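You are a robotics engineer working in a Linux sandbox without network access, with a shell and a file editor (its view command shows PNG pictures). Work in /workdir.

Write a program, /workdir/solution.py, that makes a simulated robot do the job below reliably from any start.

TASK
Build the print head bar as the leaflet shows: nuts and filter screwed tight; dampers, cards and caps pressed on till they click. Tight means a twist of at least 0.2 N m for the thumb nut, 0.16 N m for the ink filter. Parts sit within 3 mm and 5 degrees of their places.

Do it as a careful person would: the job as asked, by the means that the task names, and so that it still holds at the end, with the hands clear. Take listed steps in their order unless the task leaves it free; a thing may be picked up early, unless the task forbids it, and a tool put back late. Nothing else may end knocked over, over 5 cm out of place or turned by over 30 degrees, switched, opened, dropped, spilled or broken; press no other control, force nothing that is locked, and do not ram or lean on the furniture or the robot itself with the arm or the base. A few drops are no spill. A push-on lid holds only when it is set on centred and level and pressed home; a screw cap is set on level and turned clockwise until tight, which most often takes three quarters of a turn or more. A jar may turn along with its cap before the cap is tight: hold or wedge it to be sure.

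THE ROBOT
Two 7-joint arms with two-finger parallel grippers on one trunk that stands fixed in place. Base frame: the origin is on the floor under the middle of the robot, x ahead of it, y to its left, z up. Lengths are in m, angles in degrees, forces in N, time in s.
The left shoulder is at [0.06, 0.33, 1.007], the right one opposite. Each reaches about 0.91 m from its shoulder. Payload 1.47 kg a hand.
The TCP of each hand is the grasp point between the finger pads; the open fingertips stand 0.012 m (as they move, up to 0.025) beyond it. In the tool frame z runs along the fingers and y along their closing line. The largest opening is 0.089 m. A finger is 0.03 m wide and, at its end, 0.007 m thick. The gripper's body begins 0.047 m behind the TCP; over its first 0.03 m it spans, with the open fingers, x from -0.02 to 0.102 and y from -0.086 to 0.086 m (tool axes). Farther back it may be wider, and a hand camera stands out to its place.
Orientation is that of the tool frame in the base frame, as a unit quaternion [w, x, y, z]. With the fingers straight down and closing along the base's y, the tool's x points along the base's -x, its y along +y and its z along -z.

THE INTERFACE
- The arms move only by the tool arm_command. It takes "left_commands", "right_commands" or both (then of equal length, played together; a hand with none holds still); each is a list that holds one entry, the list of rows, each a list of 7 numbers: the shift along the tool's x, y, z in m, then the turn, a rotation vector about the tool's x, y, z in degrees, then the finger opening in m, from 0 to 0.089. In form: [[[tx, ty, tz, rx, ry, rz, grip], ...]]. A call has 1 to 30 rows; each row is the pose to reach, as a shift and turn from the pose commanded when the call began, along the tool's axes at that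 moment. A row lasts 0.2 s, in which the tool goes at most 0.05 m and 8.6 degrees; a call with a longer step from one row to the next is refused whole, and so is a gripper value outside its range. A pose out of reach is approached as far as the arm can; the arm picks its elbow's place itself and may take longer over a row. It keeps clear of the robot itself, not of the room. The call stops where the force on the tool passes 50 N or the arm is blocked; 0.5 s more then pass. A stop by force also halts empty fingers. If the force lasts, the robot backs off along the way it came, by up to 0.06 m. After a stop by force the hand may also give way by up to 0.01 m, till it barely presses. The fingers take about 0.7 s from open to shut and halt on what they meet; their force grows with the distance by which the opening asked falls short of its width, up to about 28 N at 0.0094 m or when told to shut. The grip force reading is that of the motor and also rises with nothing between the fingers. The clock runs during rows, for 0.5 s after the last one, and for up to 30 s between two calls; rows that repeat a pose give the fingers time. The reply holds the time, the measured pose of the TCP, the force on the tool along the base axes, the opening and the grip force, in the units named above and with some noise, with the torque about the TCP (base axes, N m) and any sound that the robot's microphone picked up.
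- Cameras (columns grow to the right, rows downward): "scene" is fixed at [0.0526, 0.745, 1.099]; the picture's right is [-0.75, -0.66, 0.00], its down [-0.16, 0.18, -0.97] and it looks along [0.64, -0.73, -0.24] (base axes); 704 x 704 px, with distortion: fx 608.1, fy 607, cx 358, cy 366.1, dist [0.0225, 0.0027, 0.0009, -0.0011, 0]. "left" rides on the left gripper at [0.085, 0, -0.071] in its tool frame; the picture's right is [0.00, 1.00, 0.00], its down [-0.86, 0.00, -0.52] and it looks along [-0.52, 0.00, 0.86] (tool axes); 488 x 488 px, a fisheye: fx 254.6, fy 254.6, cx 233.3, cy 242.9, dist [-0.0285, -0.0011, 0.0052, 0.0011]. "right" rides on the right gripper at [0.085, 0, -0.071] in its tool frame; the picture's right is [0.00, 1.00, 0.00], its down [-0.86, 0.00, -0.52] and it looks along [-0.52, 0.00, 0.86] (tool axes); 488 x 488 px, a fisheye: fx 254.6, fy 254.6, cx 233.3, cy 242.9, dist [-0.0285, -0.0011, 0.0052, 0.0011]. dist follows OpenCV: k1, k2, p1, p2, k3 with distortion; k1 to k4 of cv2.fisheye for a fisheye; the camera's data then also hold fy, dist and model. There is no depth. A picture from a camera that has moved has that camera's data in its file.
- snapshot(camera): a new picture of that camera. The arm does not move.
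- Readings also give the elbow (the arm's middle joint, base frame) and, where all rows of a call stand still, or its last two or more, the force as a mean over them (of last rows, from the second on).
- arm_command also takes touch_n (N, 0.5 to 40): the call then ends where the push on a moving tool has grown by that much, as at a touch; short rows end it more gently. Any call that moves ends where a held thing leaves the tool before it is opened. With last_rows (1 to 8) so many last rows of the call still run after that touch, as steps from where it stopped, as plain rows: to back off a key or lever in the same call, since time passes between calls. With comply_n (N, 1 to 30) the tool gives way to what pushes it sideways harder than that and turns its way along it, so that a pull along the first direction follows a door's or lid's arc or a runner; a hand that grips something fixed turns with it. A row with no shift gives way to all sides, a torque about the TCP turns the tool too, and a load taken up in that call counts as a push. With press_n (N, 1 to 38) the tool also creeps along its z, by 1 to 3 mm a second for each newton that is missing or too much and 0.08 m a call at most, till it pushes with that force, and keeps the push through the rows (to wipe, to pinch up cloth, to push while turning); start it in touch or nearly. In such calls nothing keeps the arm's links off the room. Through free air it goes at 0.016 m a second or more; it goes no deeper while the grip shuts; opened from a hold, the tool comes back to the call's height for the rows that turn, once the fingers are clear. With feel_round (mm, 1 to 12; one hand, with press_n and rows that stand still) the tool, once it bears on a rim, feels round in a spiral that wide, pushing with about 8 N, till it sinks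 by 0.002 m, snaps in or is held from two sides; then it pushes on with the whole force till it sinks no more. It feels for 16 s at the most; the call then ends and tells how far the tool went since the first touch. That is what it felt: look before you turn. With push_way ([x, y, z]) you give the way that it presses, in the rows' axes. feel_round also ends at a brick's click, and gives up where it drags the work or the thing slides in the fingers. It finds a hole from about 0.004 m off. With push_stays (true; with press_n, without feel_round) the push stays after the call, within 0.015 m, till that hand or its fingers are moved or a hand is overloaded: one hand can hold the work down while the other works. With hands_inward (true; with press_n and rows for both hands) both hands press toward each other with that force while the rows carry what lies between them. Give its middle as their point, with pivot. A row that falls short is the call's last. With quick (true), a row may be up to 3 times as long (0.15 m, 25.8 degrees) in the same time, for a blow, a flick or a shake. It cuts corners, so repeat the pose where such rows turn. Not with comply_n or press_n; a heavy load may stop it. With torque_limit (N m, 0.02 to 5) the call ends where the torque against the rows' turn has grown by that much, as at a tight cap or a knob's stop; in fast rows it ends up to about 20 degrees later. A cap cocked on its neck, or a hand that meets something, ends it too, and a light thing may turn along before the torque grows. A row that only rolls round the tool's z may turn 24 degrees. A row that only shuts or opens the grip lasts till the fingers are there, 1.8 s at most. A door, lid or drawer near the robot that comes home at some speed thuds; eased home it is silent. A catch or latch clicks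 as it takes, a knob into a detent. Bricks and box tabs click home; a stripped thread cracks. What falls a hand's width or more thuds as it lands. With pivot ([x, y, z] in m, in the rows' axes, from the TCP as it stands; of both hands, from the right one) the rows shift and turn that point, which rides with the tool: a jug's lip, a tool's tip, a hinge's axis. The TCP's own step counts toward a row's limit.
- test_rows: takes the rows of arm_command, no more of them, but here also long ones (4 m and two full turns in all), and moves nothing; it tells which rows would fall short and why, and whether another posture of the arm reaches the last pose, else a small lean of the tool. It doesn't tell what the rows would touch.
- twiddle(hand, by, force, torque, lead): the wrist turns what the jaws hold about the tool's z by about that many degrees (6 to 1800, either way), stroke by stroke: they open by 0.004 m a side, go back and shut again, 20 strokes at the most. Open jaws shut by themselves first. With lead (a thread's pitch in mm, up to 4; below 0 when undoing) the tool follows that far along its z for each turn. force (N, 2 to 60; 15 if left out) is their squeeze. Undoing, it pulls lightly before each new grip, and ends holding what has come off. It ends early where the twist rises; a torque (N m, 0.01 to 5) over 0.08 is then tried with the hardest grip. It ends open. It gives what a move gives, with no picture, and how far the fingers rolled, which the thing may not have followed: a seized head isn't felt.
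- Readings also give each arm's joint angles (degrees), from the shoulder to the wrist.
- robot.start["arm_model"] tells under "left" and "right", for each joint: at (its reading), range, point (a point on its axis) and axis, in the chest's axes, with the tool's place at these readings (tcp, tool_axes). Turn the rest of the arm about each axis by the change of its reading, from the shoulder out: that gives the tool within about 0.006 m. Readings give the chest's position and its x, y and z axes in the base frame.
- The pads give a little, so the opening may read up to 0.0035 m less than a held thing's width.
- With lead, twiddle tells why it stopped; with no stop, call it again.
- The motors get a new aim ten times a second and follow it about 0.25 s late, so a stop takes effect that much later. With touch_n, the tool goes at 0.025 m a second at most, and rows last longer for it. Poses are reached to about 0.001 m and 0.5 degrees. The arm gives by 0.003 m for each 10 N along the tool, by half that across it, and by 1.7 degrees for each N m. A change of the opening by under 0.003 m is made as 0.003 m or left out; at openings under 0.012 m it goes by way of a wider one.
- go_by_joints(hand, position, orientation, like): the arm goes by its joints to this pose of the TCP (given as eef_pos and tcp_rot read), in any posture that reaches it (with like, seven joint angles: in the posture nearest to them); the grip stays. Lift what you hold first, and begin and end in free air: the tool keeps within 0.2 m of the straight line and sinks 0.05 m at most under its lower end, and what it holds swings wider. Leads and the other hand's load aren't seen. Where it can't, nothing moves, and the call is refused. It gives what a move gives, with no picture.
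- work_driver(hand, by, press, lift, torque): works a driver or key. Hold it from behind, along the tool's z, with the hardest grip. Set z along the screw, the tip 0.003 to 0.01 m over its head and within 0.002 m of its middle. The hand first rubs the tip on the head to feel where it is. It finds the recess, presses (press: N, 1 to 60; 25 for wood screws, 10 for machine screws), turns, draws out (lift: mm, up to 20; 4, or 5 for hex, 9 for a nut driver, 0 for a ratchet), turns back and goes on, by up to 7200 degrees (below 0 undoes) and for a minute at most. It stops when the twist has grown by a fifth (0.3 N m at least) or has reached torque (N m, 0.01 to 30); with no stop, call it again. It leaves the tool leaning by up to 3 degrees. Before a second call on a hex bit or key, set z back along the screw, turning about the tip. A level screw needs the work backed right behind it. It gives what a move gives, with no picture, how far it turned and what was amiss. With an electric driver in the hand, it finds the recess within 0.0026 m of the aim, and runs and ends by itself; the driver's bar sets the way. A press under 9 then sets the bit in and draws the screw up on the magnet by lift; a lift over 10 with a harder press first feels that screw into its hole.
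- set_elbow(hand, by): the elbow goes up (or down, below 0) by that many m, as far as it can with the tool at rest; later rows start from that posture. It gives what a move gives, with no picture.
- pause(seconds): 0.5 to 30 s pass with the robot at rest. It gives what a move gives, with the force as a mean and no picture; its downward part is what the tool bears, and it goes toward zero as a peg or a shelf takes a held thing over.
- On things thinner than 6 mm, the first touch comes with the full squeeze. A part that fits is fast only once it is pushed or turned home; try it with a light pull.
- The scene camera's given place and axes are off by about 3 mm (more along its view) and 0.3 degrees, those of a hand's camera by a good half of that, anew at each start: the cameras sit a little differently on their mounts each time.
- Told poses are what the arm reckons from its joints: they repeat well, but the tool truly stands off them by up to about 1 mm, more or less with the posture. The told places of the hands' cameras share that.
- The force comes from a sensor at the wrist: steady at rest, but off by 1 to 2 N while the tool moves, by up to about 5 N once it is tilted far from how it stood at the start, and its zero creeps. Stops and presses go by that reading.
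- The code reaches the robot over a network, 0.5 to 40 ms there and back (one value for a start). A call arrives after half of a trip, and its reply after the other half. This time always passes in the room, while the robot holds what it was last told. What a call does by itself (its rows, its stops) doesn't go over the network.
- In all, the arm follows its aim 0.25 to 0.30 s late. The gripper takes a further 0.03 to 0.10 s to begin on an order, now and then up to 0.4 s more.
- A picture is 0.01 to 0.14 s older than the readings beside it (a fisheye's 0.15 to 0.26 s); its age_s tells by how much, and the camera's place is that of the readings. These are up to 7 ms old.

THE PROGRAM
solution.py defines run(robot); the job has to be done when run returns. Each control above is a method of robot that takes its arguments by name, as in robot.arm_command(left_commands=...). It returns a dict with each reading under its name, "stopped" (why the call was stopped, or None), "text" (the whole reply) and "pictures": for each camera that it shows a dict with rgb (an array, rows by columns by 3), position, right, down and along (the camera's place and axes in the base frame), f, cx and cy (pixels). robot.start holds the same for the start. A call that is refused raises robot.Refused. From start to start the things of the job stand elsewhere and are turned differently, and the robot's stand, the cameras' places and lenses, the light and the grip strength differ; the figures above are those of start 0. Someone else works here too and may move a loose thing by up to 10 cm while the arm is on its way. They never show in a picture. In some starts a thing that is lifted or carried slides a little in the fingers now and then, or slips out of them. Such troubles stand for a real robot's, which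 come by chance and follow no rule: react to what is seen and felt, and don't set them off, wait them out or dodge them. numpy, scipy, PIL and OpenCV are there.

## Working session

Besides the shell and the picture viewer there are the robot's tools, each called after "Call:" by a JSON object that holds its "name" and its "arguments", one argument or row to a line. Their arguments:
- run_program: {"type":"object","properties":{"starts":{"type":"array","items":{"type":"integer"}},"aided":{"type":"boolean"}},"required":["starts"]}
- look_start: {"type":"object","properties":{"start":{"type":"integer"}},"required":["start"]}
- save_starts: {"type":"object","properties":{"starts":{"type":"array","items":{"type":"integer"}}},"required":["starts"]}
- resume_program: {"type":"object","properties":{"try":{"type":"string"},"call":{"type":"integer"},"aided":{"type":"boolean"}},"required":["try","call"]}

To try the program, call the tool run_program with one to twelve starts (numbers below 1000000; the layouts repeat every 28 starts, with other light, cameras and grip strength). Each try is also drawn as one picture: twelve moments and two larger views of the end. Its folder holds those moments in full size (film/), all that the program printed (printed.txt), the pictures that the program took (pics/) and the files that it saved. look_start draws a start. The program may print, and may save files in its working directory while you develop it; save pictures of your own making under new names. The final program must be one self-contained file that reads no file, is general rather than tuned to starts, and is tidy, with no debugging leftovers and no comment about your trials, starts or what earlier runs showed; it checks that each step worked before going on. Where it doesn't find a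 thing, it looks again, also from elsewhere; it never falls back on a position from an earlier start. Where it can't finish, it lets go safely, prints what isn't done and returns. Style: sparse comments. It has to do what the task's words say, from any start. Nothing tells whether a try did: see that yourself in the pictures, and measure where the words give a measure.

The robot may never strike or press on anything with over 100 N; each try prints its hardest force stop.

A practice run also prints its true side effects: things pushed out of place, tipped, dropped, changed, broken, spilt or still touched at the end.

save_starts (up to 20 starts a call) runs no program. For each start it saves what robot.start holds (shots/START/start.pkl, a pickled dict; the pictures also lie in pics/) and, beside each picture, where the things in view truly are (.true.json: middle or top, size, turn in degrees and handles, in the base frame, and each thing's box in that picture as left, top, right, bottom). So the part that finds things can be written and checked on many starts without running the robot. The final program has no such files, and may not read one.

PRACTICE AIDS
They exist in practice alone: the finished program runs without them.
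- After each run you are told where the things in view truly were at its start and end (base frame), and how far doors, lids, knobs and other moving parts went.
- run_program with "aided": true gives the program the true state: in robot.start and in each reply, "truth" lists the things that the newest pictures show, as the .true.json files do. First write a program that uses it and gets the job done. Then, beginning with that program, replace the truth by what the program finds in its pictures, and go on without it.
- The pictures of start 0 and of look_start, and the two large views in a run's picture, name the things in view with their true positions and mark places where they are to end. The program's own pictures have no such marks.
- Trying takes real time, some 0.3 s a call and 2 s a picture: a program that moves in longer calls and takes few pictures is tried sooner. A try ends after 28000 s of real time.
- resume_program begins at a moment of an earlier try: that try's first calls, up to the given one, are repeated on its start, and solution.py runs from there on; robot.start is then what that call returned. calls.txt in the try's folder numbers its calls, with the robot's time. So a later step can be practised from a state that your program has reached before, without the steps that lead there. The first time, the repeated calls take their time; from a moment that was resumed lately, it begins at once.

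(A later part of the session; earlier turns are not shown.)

View /workdir/start0/pics/000_scene.png

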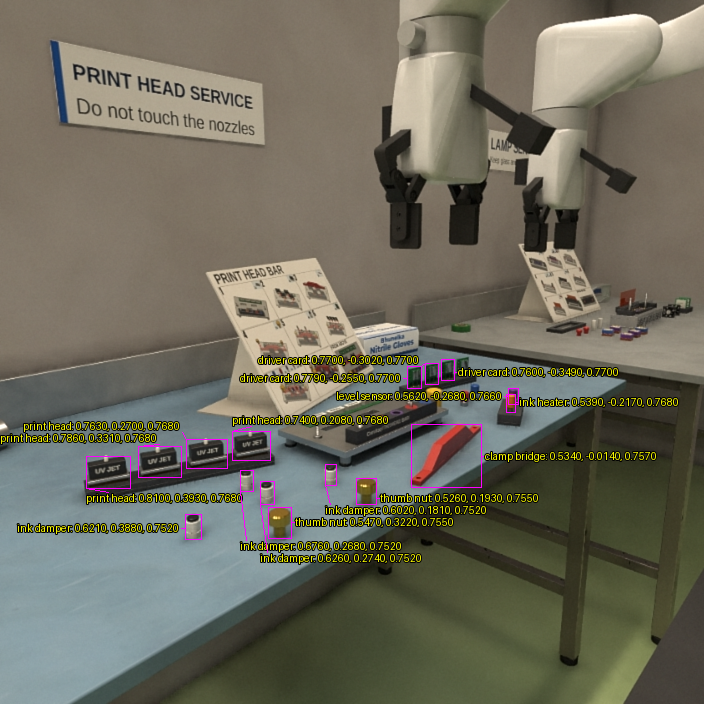

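```bash
cd /workdir/dev; cat cam.py mont.py dv.py o1.py; cat id4.py; ls /workdir/runs /workdir/runs/012_start3 /workdir/runs/012_start3/pics; cat /workdir/runs/012_start3/log.txt | head -40; nproc
```

```text
import json, numpy as np, cv2
def load(path):
    d=json.load(open(path.replace('.png','.json')))
    d={k:(np.array(v) if isinstance(v,list) else v) for k,v in d.items()}
    d['rgb']=cv2.imread(path)[:,:,::-1].copy()
    return d
def project(c,P):
    P=np.asarray(P,float); Q=(P-c['position'])@np.array([c['right'],c['down'],c['along']]).T
    x,y,z=Q[...,0],Q[...,1],Q[...,2]; k=c['dist']
    if c['model']=='fisheye':
        r=np.hypot(x,y)+1e-12; t=np.arctan2(r,z); t2=t*t
        s=t*(1+t2*(k[0]+t2*(k[1]+t2*(k[2]+t2*k[3]))))/r
        u,v=x*s,y*s
    else:
        a,b=x/z,y/z; r2=a*a+b*b; s=1+r2*(k[0]+r2*(k[1]+r2*k[4]))
        u=a*s+2*k[2]*a*b+k[3]*(r2+2*a*a); v=b*s+k[2]*(r2+2*b*b)+2*k[3]*a*b
    return np.stack([c['f']*u+c['cx'],c['fy']*v+c['cy']],-1)
def ray(c,uv):
    uv=np.asarray(uv,float); u=(uv[...,0]-c['cx'])/c['f']; v=(uv[...,1]-c['cy'])/c['fy']; k=c['dist']
    if c['model']=='fisheye':
        td=np.hypot(u,v)+1e-12; t=td.copy()
        for _ in range(8):
            t2=t*t; t=td/(1+t2*(k[0]+t2*(k[1]+t2*(k[2]+t2*k[3]))))
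        d=np.stack([u/td*np.sin(t),v/td*np.sin(t),np.cos(t)],-1)
    else:
        a,b=u.copy(),v.copy()
        for _ in range(8):
            r2=a*a+b*b; s=1+r2*(k[0]+r2*(k[1]+r2*k[4]))
            a,b=(u-2*k[2]*a*b-k[3]*(r2+2*a*a))/s,(v-k[2]*(r2+2*b*b)-2*k[3]*a*b)/s
        d=np.stack([a,b,np.ones_like(a)],-1); d/=np.linalg.norm(d,axis=-1,keepdims=True)
    return d@np.array([c['right'],c['down'],c['along']])
def onz(c,uv,z):
    d=ray(c,uv); return c['position']+d*((z-c['position'][2])/d[...,2])[...,None]
def tri(obs):
    A=np.zeros((3,3)); b=np.zeros(3)
    for c,uv in obs:
        d=ray(c,uv); M=np.eye(3)-np.outer(d,d); A+=M; b+=M@c['position']
    return np.linalg.solve(A,b)
def ortho(c,o,ex,ey,w,h,res,interp=cv2.INTER_CUBIC):
    u=(np.arange(int(w/res))+.5)*res-w/2; v=(np.arange(int(h/res))+.5)*res-h/2
    P=np.asarray(o)+u[None,:,None]*np.asarray(ex)+v[:,None,None]*np.asarray(ey)
    m=project(c,P).astype(np.float32)
    return cv2.remap(c['rgb'],m[...,0],m[...,1],interp)
def save(name,rgb): cv2.imwrite(name,np.ascontiguousarray(rgb[:,:,::-1]))
import sys,cv2,numpy as np,glob
def mont(ims,cols,out='/workdir/v/m.png'):
    h=max(i.shape[0] for i in ims); w=max(i.shape[1] for i in ims)
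    ims=[cv2.copyMakeBorder(i if i.ndim==3 else cv2.cvtColor(i,cv2.COLOR_GRAY2BGR),0,h-i.shape[0],0,w-i.shape[1],cv2.BORDER_CONSTANT) for i in ims]
    while len(ims)%cols: ims.append(np.zeros_like(ims[0]))
    cv2.imwrite(out,np.vstack([np.hstack(ims[i:i+cols]) for i in range(0,len(ims),cols)]))
def lab(im,t):
    im=np.ascontiguousarray(im); cv2.putText(im,t,(3,14),0,0.5,(0,255,255),1); return im
if __name__=='__main__':
    cols=int(sys.argv[1]); fs=sys.argv[2:]
    mont([lab(cv2.imread(f)[:400],f.split('/')[-1][:-4]) for f in fs],cols)
from vis import *
from cam import load,save
from mont import mont,lab
import glob
np.set_printoptions(precision=4,suppress=True,linewidth=160)
def V(run,n,mount=np.eye(4)):
    f=glob.glob(f'/workdir/runs/{run}*/pics/{n:03d}_*t.png')[0]
    v=View(load(f),mount); v.side='left' if 'left' in f.split('/')[-1] else 'right'; return v
def overlay(v,items,S=2,crop=None,name='',gamma=0.8):
    im=np.clip(255*(np.clip(v.rgb,0,None)/255)**gamma,0,255).astype(np.uint8)[:,:,::-1]
    im=cv2.resize(im,None,fx=S,fy=S,interpolation=cv2.INTER_CUBIC)
    allp=[]
    for o,T in items:
        if not len(o.points): continue
        e,w=o.search(T,3); r=o.misfit(T,e); px=o.pixels(T); allp.append(px)
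        for p,ww,rr in zip(px,w,r):
            c=(0,255,0) if ww>0 and abs(rr)<0.7 else ((0,200,255) if ww>0 else (0,0,255))
            q=((p+0.5)*S-0.5).round().astype(int); cv2.rectangle(im,tuple(q),tuple(q+1),c,-1)
    if crop is not None:
        if np.isscalar(crop):
            m=np.vstack(allp); m=(m.min(0)+m.max(0))/2; x0,y0=np.clip(m-crop/2,0,488-crop).astype(int); crop=(x0,y0,x0+crop,y0+crop)
        im=im[crop[1]*S:crop[3]*S,crop[0]*S:crop[2]*S]
    return lab(im,name)
from cam import *
import sys,json
i=int(sys.argv[1])
ims=[]
for c in ('scene','right'):
    im=ortho(load(f'../shots/{i}/pics/000_{c}.png'),(0.7,0,0.76),(0,-1,0),(-1,0,0),1.1,0.5,0.001)
    for y in np.arange(-0.5,0.51,0.1): cv2.putText(im,f'{y:.1f}',(int(550-y*1000)-10,495),0,0.4,(255,255,0)); cv2.line(im,(int(550-y*1000),470),(int(550-y*1000),480),(255,255,0))
    for x in np.arange(0.5,0.91,0.1): cv2.putText(im,f'{x:.1f}',(12,int(250-(x-0.7)*1000)+4),0,0.4,(255,255,0)); cv2.line(im,(0,int(250-(x-0.7)*1000)),(10,int(250-(x-0.7)*1000)),(255,255,0))
    ims.append(im)
save('../v/m.png',np.vstack(ims))
th={}
for c in ('scene','left','right'):
    for t in json.load(open(f'../shots/{i}/pics/000_{c}.true.json'))['things']: th[(t['name'],tuple(t['centre']))]=t['yaw']
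for k,v in th.items(): print(k,v)
from dv import *
from id3 import pts
import pickle,sys
d0,P0,M0,E0=pickle.load(open('id2.pkl','rb'))
Rm=MOUNT[:3,:3]
MM={'left':twist(np.r_[np.array([-0.8571,0.8214,-1.5158])@Rm/1000,M0[0,3:]]),'right':twist(np.r_[np.array([-0.4498,0.9906,2.7739])@Rm/1000,M0[1,3:]])}
def W(n,run='008'):
    v=V(run,n); v.remount(MM[v.side]); return v
def fitdims(build,D,views,poses,others=(),fixed=(),sched=[(8,3),(6,2),(4,1.5),(3,1),(2,.7),(2,.5)]):
    keys=list(D); nd=len(keys); n=len(poses); x=np.zeros(nd+3*n+3*len(views))
    prior=np.r_[[0.01 if k in fixed else 3.0 for k in keys],np.tile([.002,.002,.02],n),np.full(3*len(views),.0003)]
    base=[v.T.copy() for v in views]
    def TT(i,p): return pose((p[0],p[1],0))@poses[i]@flat(0,0,0,np.degrees(p[2]))
    def setv(v,T,e): v.T=pose(e)@T; v.origin=v.T[:3,3]
    for reach,scale in sched:
        d=dict(zip(keys,np.array([D[k] for k in keys])+x[:nd])); P=x[nd:nd+3*n].reshape(n,3); E=x[nd+3*n:].reshape(-1,3)
        S=build(d); dS=[build({**d,k:d[k]+0.01}) for k in keys]
        H=np.diag(1/prior**2); g=x/prior**2; allr=[]; items=[]
        for vi,v in enumerate(views):
            setv(v,base[vi],E[vi]); items.append([])
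            for i in range(n):
                T=TT(i,P[i]); o=Outline(v,S,T,[(S,TT(j,P[j])) for j in range(n) if j!=i]+list(others),spacing=2.5)
                if len(o.points)<5: continue
                e,w=o.search(T,reach); r=o.misfit(T,e); cols=[];J=[];p0=o.points.copy(); items[-1].append((o,T))
                for k,s in enumerate(dS):
                    o.points=pts(s,o.index); J.append((o.misfit(T,e)-r)/0.01); cols.append(k)
                o.points=p0
                for k in range(3):
                    q=P[i].copy(); q[k]+=1e-5; J.append((o.misfit(TT(i,q),e)-r)/1e-5); cols.append(nd+3*i+k)
                    J.append(-(o.misfit(pose(np.eye(3)[k]*1e-5)@T,e)-r)/1e-5); cols.append(nd+3*n+3*vi+k)
                J=np.array(J).T; ww=w/(1+(r/scale)**2)**2
                H[np.ix_(cols,cols)]+=J.T@(J*ww[:,None]); g[cols]+=J.T@(ww*r); allr.append(r[w>0])
        x=x-np.linalg.solve(H,g)
    sd=np.sqrt(np.diag(np.linalg.inv(H)))
    print({k:f'{v:.1f}'+('?' if s>0.8 else '') for (k,v),s in zip(d.items(),sd)},np.median(abs(np.concatenate(allr))).round(2),(P[:,:2]*1000).round(1).tolist())
    return items
def head(d):
    return [box(d['fw'],d['fl'],d['f0'],d['f1'],'steel'),box(d['bw'],d['bl'],d['f1'],d['b1'],'black'),
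            drum([(d['b1'],d['id']),(d['i1']-1,d['id']),(d['i1'],d['id']-1)],'white'),box(13,45,6,d['f0'],'black',edges=False)]
def card(d):
    return [box(d['t'],d['w'],d['z0'],d['z1'],'card'),box(d['ht'],d['hw'],d['h0'],d['h1'],'card',edges=False)]
def bridge(d):
    return [box(d['t'],d['l'],0,d['h'],'red'),Solid([(a*d['t']/2,b*y,z) for a in(-1,1) for b in (-1,1) for y,z in((d['y0'],d['h']),(d['y1'],d['H']))],'red')]+[drum([(d['h'],d['hd']),(d['h']+.05,d['hd'])],'black',0,s*d['hy']) for s in (-1,1)]
def two(c0,c1,c2=None):
    def f(d):
        S=[drum([(d['zb'],d['d0']),(d['z0'],d['d0'])],c0),drum([(d['z0'],d['d1']-2*d['c0']),(d['z0']+d['c0'],d['d1']),(d['z1']-d['c1'],d['d1']),(d['z1'],d['d1']-2*d['c1'])],c1)]
        if c2: S.append(drum([(d['z1'],d['d2']),(d['z2']-.7,d['d2']),(d['z2'],d['d2']-1.4)],c2))
        return S
    return f
if __name__=='__main__':
    ims=[]
    def show(items,k,c=160): ims.append(overlay(items[k][0][0].view,items[k][:1],3,c,gamma=.6))
    rack=[([box(40,280,0,14,'black')],flat(0.759,0.307,0.74,3))]
    it=fitdims(head,dict(fw=24,fl=52,f0=17,f1=21,bw=18,bl=42,b1=43,id=4.5,i1=51),[W(n) for n in (7,12,17,21,26)],[flat(x,y,0.74,3.4) for x,y in((0.761,0.274),(0.765,0.208),(0.757,0.34),(0.753,0.405))],rack); show(it,0);show(it,1)
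    it=fitdims(card,dict(t=3.5,w=36,z0=14,z1=54,ht=12,hw=22,h0=28,h1=49),[W(n) for n in (65,69,74,89)],[flat(0.737,y,0.74) for y in(-.224,-.176,-.272)],[([box(40,210,0,14,'dark')],flat(0.737,-0.248,0.74))]); show(it,1)
    it=fitdims(bridge,dict(t=15,l=256,h=8,y0=95,y1=55,H=34,hd=7,hy=118),[W(n) for n in (35,40,49,57,110,103)],[flat(.562,.018,.74,-13)]); ims.append(overlay(it[1][0][0].view,it[1],3,(160,20,320,180)))
    it=fitdims(two('white','white','black'),dict(zb=0,d0=15.5,z0=8,d1=16,c0=.5,c1=1,z1=21,d2=13,z2=25),[W(n) for n in (26,40,31)],[flat(.641,.197,.74),flat(.687,.245,.74)],fixed=('zb',)); show(it,0)
    it=fitdims(two('brass','brass'),dict(zb=0,d0=13,z0=15,d1=25.5,c0=1,c1=1.5,z1=30),[W(n) for n in (31,26)],[flat(.539,.339,.74),flat(.579,.251,.74)],fixed=('zb',)); show(it,0)
    blk=[([box(40,115,0,20,'dark')],flat(0.5455,-0.3085,0.74,19))]
    it=fitdims(two('dark','orange'),dict(zb=20,d0=10,z0=27,d1=15,c0=.5,c1=1,z1=50),[W(n) for n in (79,117)],[flat(.536,-.282,.74)],blk); show(it,0)
    it=fitdims(two('steel','purple'),dict(zb=20,d0=12,z0=27,d1=17,c0=.5,c1=1,z1=46),[W(n) for n in (79,117)],[flat(.555,-.335,.74)],blk); show(it,0)
    it=fitdims(two('black','yellow'),dict(zb=0,d0=22,z0=6,d1=30,c0=2,c1=3,z1=43),[W(n) for n in (84,117,110,79,98)],[flat(.5656,-.2073,.74)],fixed=('zb',)); show(it,0)
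    it=fitdims(two('steel','red'),dict(zb=0,d0=15,z0=10,d1=18,c0=.5,c1=1.5,z1=28),[W(n) for n in (89,117,110,79,98,103)],[flat(.6418,-.222,.74)],fixed=('zb',)); show(it,0)
    it=fitdims(two('steel','blue'),dict(zb=0,d0=15,z0=10,d1=18,c0=.5,c1=1.5,z1=28),[W(n) for n in (93,117,79,98)],[flat(.6537,-.3666,.74)],fixed=('zb',)); show(it,0)
    mont([cv2.resize(i,None,fx=.75,fy=.75,interpolation=cv2.INTER_AREA) for i in ims],4)
/workdir/runs:
003_start2
004_start0
005_start0
006_start0
007_start0
008_start27
009_start100
009_start1001
009_start27
009_start8
010_start27
011_start100
011_start1001
011_start8
012_start3

/workdir/runs/012_start3:
calls.txt
film
film.png
log.txt
pics
printed.txt
solution.py
views.pkl

/workdir/runs/012_start3/pics:
000_left.json
000_left.png
000_right.json
000_right.png
000_scene.json
000_scene.png
005_left.json
005_left.png
008_left.json
008_left.png
010_left.json
010_left.png
013_left.json
013_left.png
015_left.json
015_left.png
017_left.json
017_left.png
019_left.json
019_left.png
021_left.json
021_left.png
024_left.json
024_left.png
026_left.json
026_left.png
028_left.json
028_left.png
030_left.json
030_left.png
034_right.json
034_right.png
037_right.json
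037_right.png
039_right.json
039_right.png
042_right.json
042_right.png
044_right.json
044_right.png
046_right.json
046_right.png
048_right.json
048_right.png
050_right.json
050_right.png
053_right.json
053_right.png
055_right.json
055_right.png
057_right.json
057_right.png
059_right.json
059_right.png
    [0] t=0.0 l p=[ 410.   215.5 1071.2] F=[0. 0. 0.] M=[0.0, 0.0, 0.0] w=88.7 g=0.0 j=[  37  -22  -15  121   -6   81 -156]  
    [0] t=0.0 r p=[ 433.  -163.4 1067.7] F=[0. 0. 0.] M=[0.0, 0.0, 0.0] w=88.7 g=0.0 j=[  85  -24  -50  114  -18   82 -140]  
    [1] t=3.5 r p=[ 600.3 -330.1  959.9] F=[-0.2 -0.1  0.5] M=[-0.01, 0.01, -0.01] w=88.7 g=0.1 j=[ 14   1 -14 124   1  35   0]  
    [2] t=7.3 l p=[599.8 329.7 960. ] F=[ 0.  -0.1 -0.1] M=[0.02, -0.03, 0.04] w=88.7 g=0.1 j=[ 13   1 -13 124   1  35   0]  
    [3] t=10.0 l p=[630.2   0.6 899.2] F=[-0.2 -0.1 -0.3] M=[0.03, -0.07, 0.02] w=88.7 g=0.0 j=[ 35  29  -3  95 -14  40  42]  
    [4] picture 0
    [5] t=12.6 l p=[658.9  49.8 880.2] F=[-0.1  0.2  0. ] M=[-0.02, -0.01, 0.02] w=40.0 g=0.0 j=[  7  35  20  89  -3  46 -36]  
    [6] picture 1
    [7] t=16.7 l p=[659.3 -18.5 879.6] F=[-0.3 -0.1  0. ] M=[0.02, -0.06, 0.0] w=65.3 g=0.1 j=[ 39  54 -12  52   0  75  92]  
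    [8] picture 2
    [9] t=19.3 l p=[599.7 289.3 931.9] F=[-0.1 -0.1 -0.2] M=[0.02, -0.05, 0.03] w=19.5 g=0.1 j=[ 18   2 -14 130  -4  23   8]  
    [10] picture 3
    [11] t=21.1 l p=[720.1 289.9 899.5] F=[-0.2 -0.1 -0.1] M=[0.02, -0.05, 0.04] w=19.5 g=0.1 j=[ 13  26 -10 104   6  26   0]  
    [12] picture 4
    [13] t=22.0 l p=[720.2 289.1 899.9] F=[-0.3  0.  -0.1] M=[0.01, -0.07, 0.03] w=19.5 g=0.1 j=[ 13  26 -10 104   6  26   0]  
    [14] picture 5
small 0.0005 [0.17 0.28 0.13] [0.01 0.06 0.01] [0.39 0.71 0.39]
    [15] t=23.0 l p=[720.8 288.  899.6] F=[-0.3 -0.1 -0.2] M=[0.02, -0.07, 0.04] w=19.5 g=0.0 j=[ 13  26 -10 103   6  26   0]  
    [16] picture 6
small 0.001 [-0.34 -0.4   0.16] [ 0.   -0.02 -0.01] [0.63 0.31 0.71]
    [17] t=23.9 l p=[724.4 285.2 899.4] F=[-0.4  0.  -0.1] M=[0.01, -0.09, 0.02] w=19.5 g=0.0 j=[ 14  27 -10 102   6  26   1]  
    [18] picture 7
small 0.003 [-0.19  0.23  0.12] [ 0.01 -0.02 -0.02] [0.26 0.34 0.75]
    [19] t=24.9 l p=[721.5 288.3 899.7] F=[-0.3  0.  -0.2] M=[0.01, -0.08, 0.02] w=19.5 g=0.1 j=[ 13  26 -10 103   6  26   0]  
    [20] picture 8
small -0.003 [ 0.59  0.01 -0.27] [-0.01  0.01  0.  ] [0.18 0.45 0.72]
    [21] t=25.9 l p=[721.  289.1 899.6] F=[-0.2  0.  -0.3] M=[0.0, -0.09, 0.02] w=19.5 g=0.1 j=[ 13  26 -10 103   6  26   0]  
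    [22] picture 9
small -0.0005 [ 0.1  -0.41  0.05] [-0.01  0.    0.01] [0.32 0.54 0.67]
    [23] t=27.0 l p=[720.7 288.1 860. ] F=[-0.2  0.  -0.3] M=[0.01, -0.09, 0.03] w=19.5 g=0.1 j=[ 12  30  -9 105   7  21   0]  
    [24] picture 10
z -0.04 [-0.17  0.82 -0.43] [-0.01 -0.02  0.  ] [0.39 0.36 0.68]
    [25] t=28.2 l p=[721.2 288.5 899.8] F=[ 0.  -0.1 -0.2] M=[0.02, -0.04, 0.03] w=19.5 g=0.0 j=[ 13  26 -10 103   6  26   0]  
    [26] picture 11
z 0.04 [ 0.14 -0.29  0.32] [0.05 0.03 0.02] [0.15 0.37 0.61]
    [27] t=30.1 l p=[598.9 379.7 959.8] F=[-0.3 -0.1 -0.1] M=[0.01, -0.07, 0.02] w=19.5 g=0.1 j=[  7   2 -13 123   4  35  -9]  
    [28] t=32.9 r p=[628.4   0.3 899.5] F=[-0.1 -0.2  0.1] M=[0.02, 0.0, -0.01] w=88.7 g=0.2 j=[ 36  29  -4  95 -14  40  42]  
    [29] picture 12
    [30] t=35.4 r p=[659.3 -50.3 879.9] F=[-0.3 -0.2 -0.3] M=[0.05, -0.04, 0.0] w=39.5 g=0.1 j=[  8  35  19  90  -2  45 -36]  
    [31] picture 13
2
```

```bash
cd /workdir/dev; P=../runs/012_start3/pics; python3 mont.py 3 $P/005_left.png $P/008_left.png $P/010_left.png $P/013_left.png $P/015_left.png $P/034_right.png $P/042_right.png $P/044_right.png $P/037_right.png; cat ../runs/012_start3/calls.txt | head -12; cat $P/005_left.json; cat id2.py | head -70
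```

```text
1 3.5 s go_by_joints
2 7.3 s go_by_joints
3 10.0 s arm_command
4 10.0 s snapshot
5 12.6 s arm_command
6 12.6 s snapshot
7 16.7 s arm_command
8 16.8 s snapshot
9 19.3 s arm_command
10 19.3 s snapshot
11 21.1 s arm_command
12 21.1 s snapshot
{"position": [0.6865, -0.0001, 0.9947], "right": [-0.0011, -1.0, 0.0008], "down": [-0.9811, 0.0013, 0.1932], "along": [-0.1932, -0.0006, -0.9811], "f": 254.6, "cx": 233.3, "cy": 242.9, "fy": 254.6, "dist": [-0.0285, -0.0011, 0.0052, 0.0011], "model": "fisheye", "age_s": 0.209}from id1 import *
import pickle
from scipy.optimize import least_squares
runs=['010_start27','011_start8','011_start100','011_start1001']
views=[]
for ri,r in enumerate(runs):
    fs=[f for f in sorted(glob.glob(f'../runs/{r}/pics/*t.png')) if '/000_' not in f]
    for k,f in enumerate(fs):
        if k%15<9:
            v=View(load(f)); v.run=ri; v.cam=2*ri+k//15; views.append(v)
keys=list(D); keys.remove('px') if 0 else None
nd=len(keys)
x=np.zeros(nd+4*len(runs)+6*2*len(runs)+6*len(views))
prior=np.r_[np.full(nd,3.0),np.tile([.02,.02,.0001,.03],len(runs)),np.tile([.002]*3+[.003]*3,2*len(runs)),np.tile([.0004]*3+[.001]*3,len(views))]
def parts(x):
    return dict(zip(keys,np.array([D[k] for k in keys])+x[:nd])),x[nd:nd+4*len(runs)].reshape(-1,4),x[nd+4*len(runs):nd+16*len(runs)].reshape(-1,6),x[nd+16*len(runs):].reshape(-1,6)
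def TT(p): return flat(0.69+p[0],p[1],0.74+p[2],np.degrees(p[3]))
def pts(S,idx):
    C=[s.corners for s in S]; off=np.cumsum([0]+[len(c) for c in C]); C=np.vstack(C)
    k,i,j=idx[:,:3].astype(int).T; s=idx[:,3:]
    return C[off[k]+i]*(1-s)+C[off[k]+j]*s
# coarse plate position
S=build(D)
for ri in range(len(runs)):
    v=[v for v in views if v.run==ri][9]; T=flat(0.69,0,0.74); o=Outline(v,S,T,spacing=8); best=None
    for dx in np.arange(-.04,.04,.002):
        for dy in np.arange(-.02,.02,.002):
            sc=np.clip(o.steps(o.pixels(flat(0.69+dx,dy,0.74)),2.5),-1,1).mean()
            if best is None or sc>best[0]: best=(sc,dx,dy)
    print(best); x[nd+4*ri:nd+4*ri+2]=best[1:]
for it,(reach,scale) in enumerate([(8,3),(6,2),(4,1.5),(3,1),(2,.7),(2,.5)]):
    d,P,M,E=parts(x); S=build(d)
    dS=[build({**d,k:d[k]+0.01}) for k in keys]
    H=np.diag(1/prior**2); g=x/prior**2; allr=[]
    for vi,v in enumerate(views):
        v.remount(twist(M[v.cam])@twist(E[vi])); T=TT(P[v.run]); o=Outline(v,S,T); e,w=o.search(T,reach); r=o.misfit(T,e)
        cols=[];J=[]
        p0=o.points.copy()
        for k,s in enumerate(dS):
            o.points=pts(s,o.index); J.append((o.misfit(T,e)-r)/0.01); cols.append(k)
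        o.points=p0
        for k in range(4):
            q=P[v.run].copy(); q[k]+=1e-5; J.append((o.misfit(TT(q),e)-r)/1e-5); cols.append(nd+4*v.run+k)
        for k in range(6):
            q=M[v.cam].copy(); q[k]+=1e-5; v.remount(twist(q)@twist(E[vi])); jj=(o.misfit(T,e)-r)/1e-5
            J+= [jj,jj]; cols+=[nd+4*len(runs)+6*v.cam+k,nd+16*len(runs)+6*vi+k]
        v.remount(twist(M[v.cam])@twist(E[vi]))
        J=np.array(J).T; ww=w/(1+(r/scale)**2)**2/1.0
        H[np.ix_(cols,cols)]+=J.T@(J*ww[:,None]); g[cols]+=J.T@(ww*r); allr.append(r[w>0])
    x=x-np.linalg.solve(H,g); a=np.concatenate(allr); print(it,len(a),np.median(abs(a)))
d,P,M,E=parts(x)
print({k:round(float(v),2) for k,v in d.items()}); print(P); print(M*1000); print((E*1000).std(0)); print(E[:18]*1000)
pickle.dump((d,P,M,E),open('id2.pkl','wb'))
S=build(d)
mont([overlay(v,[(Outline(v,S,TT(P[v.run])),TT(P[v.run]))],2,(40,40,440,340)) for v in (views[4],views[14],views[18+3],views[36+16])],2)
```

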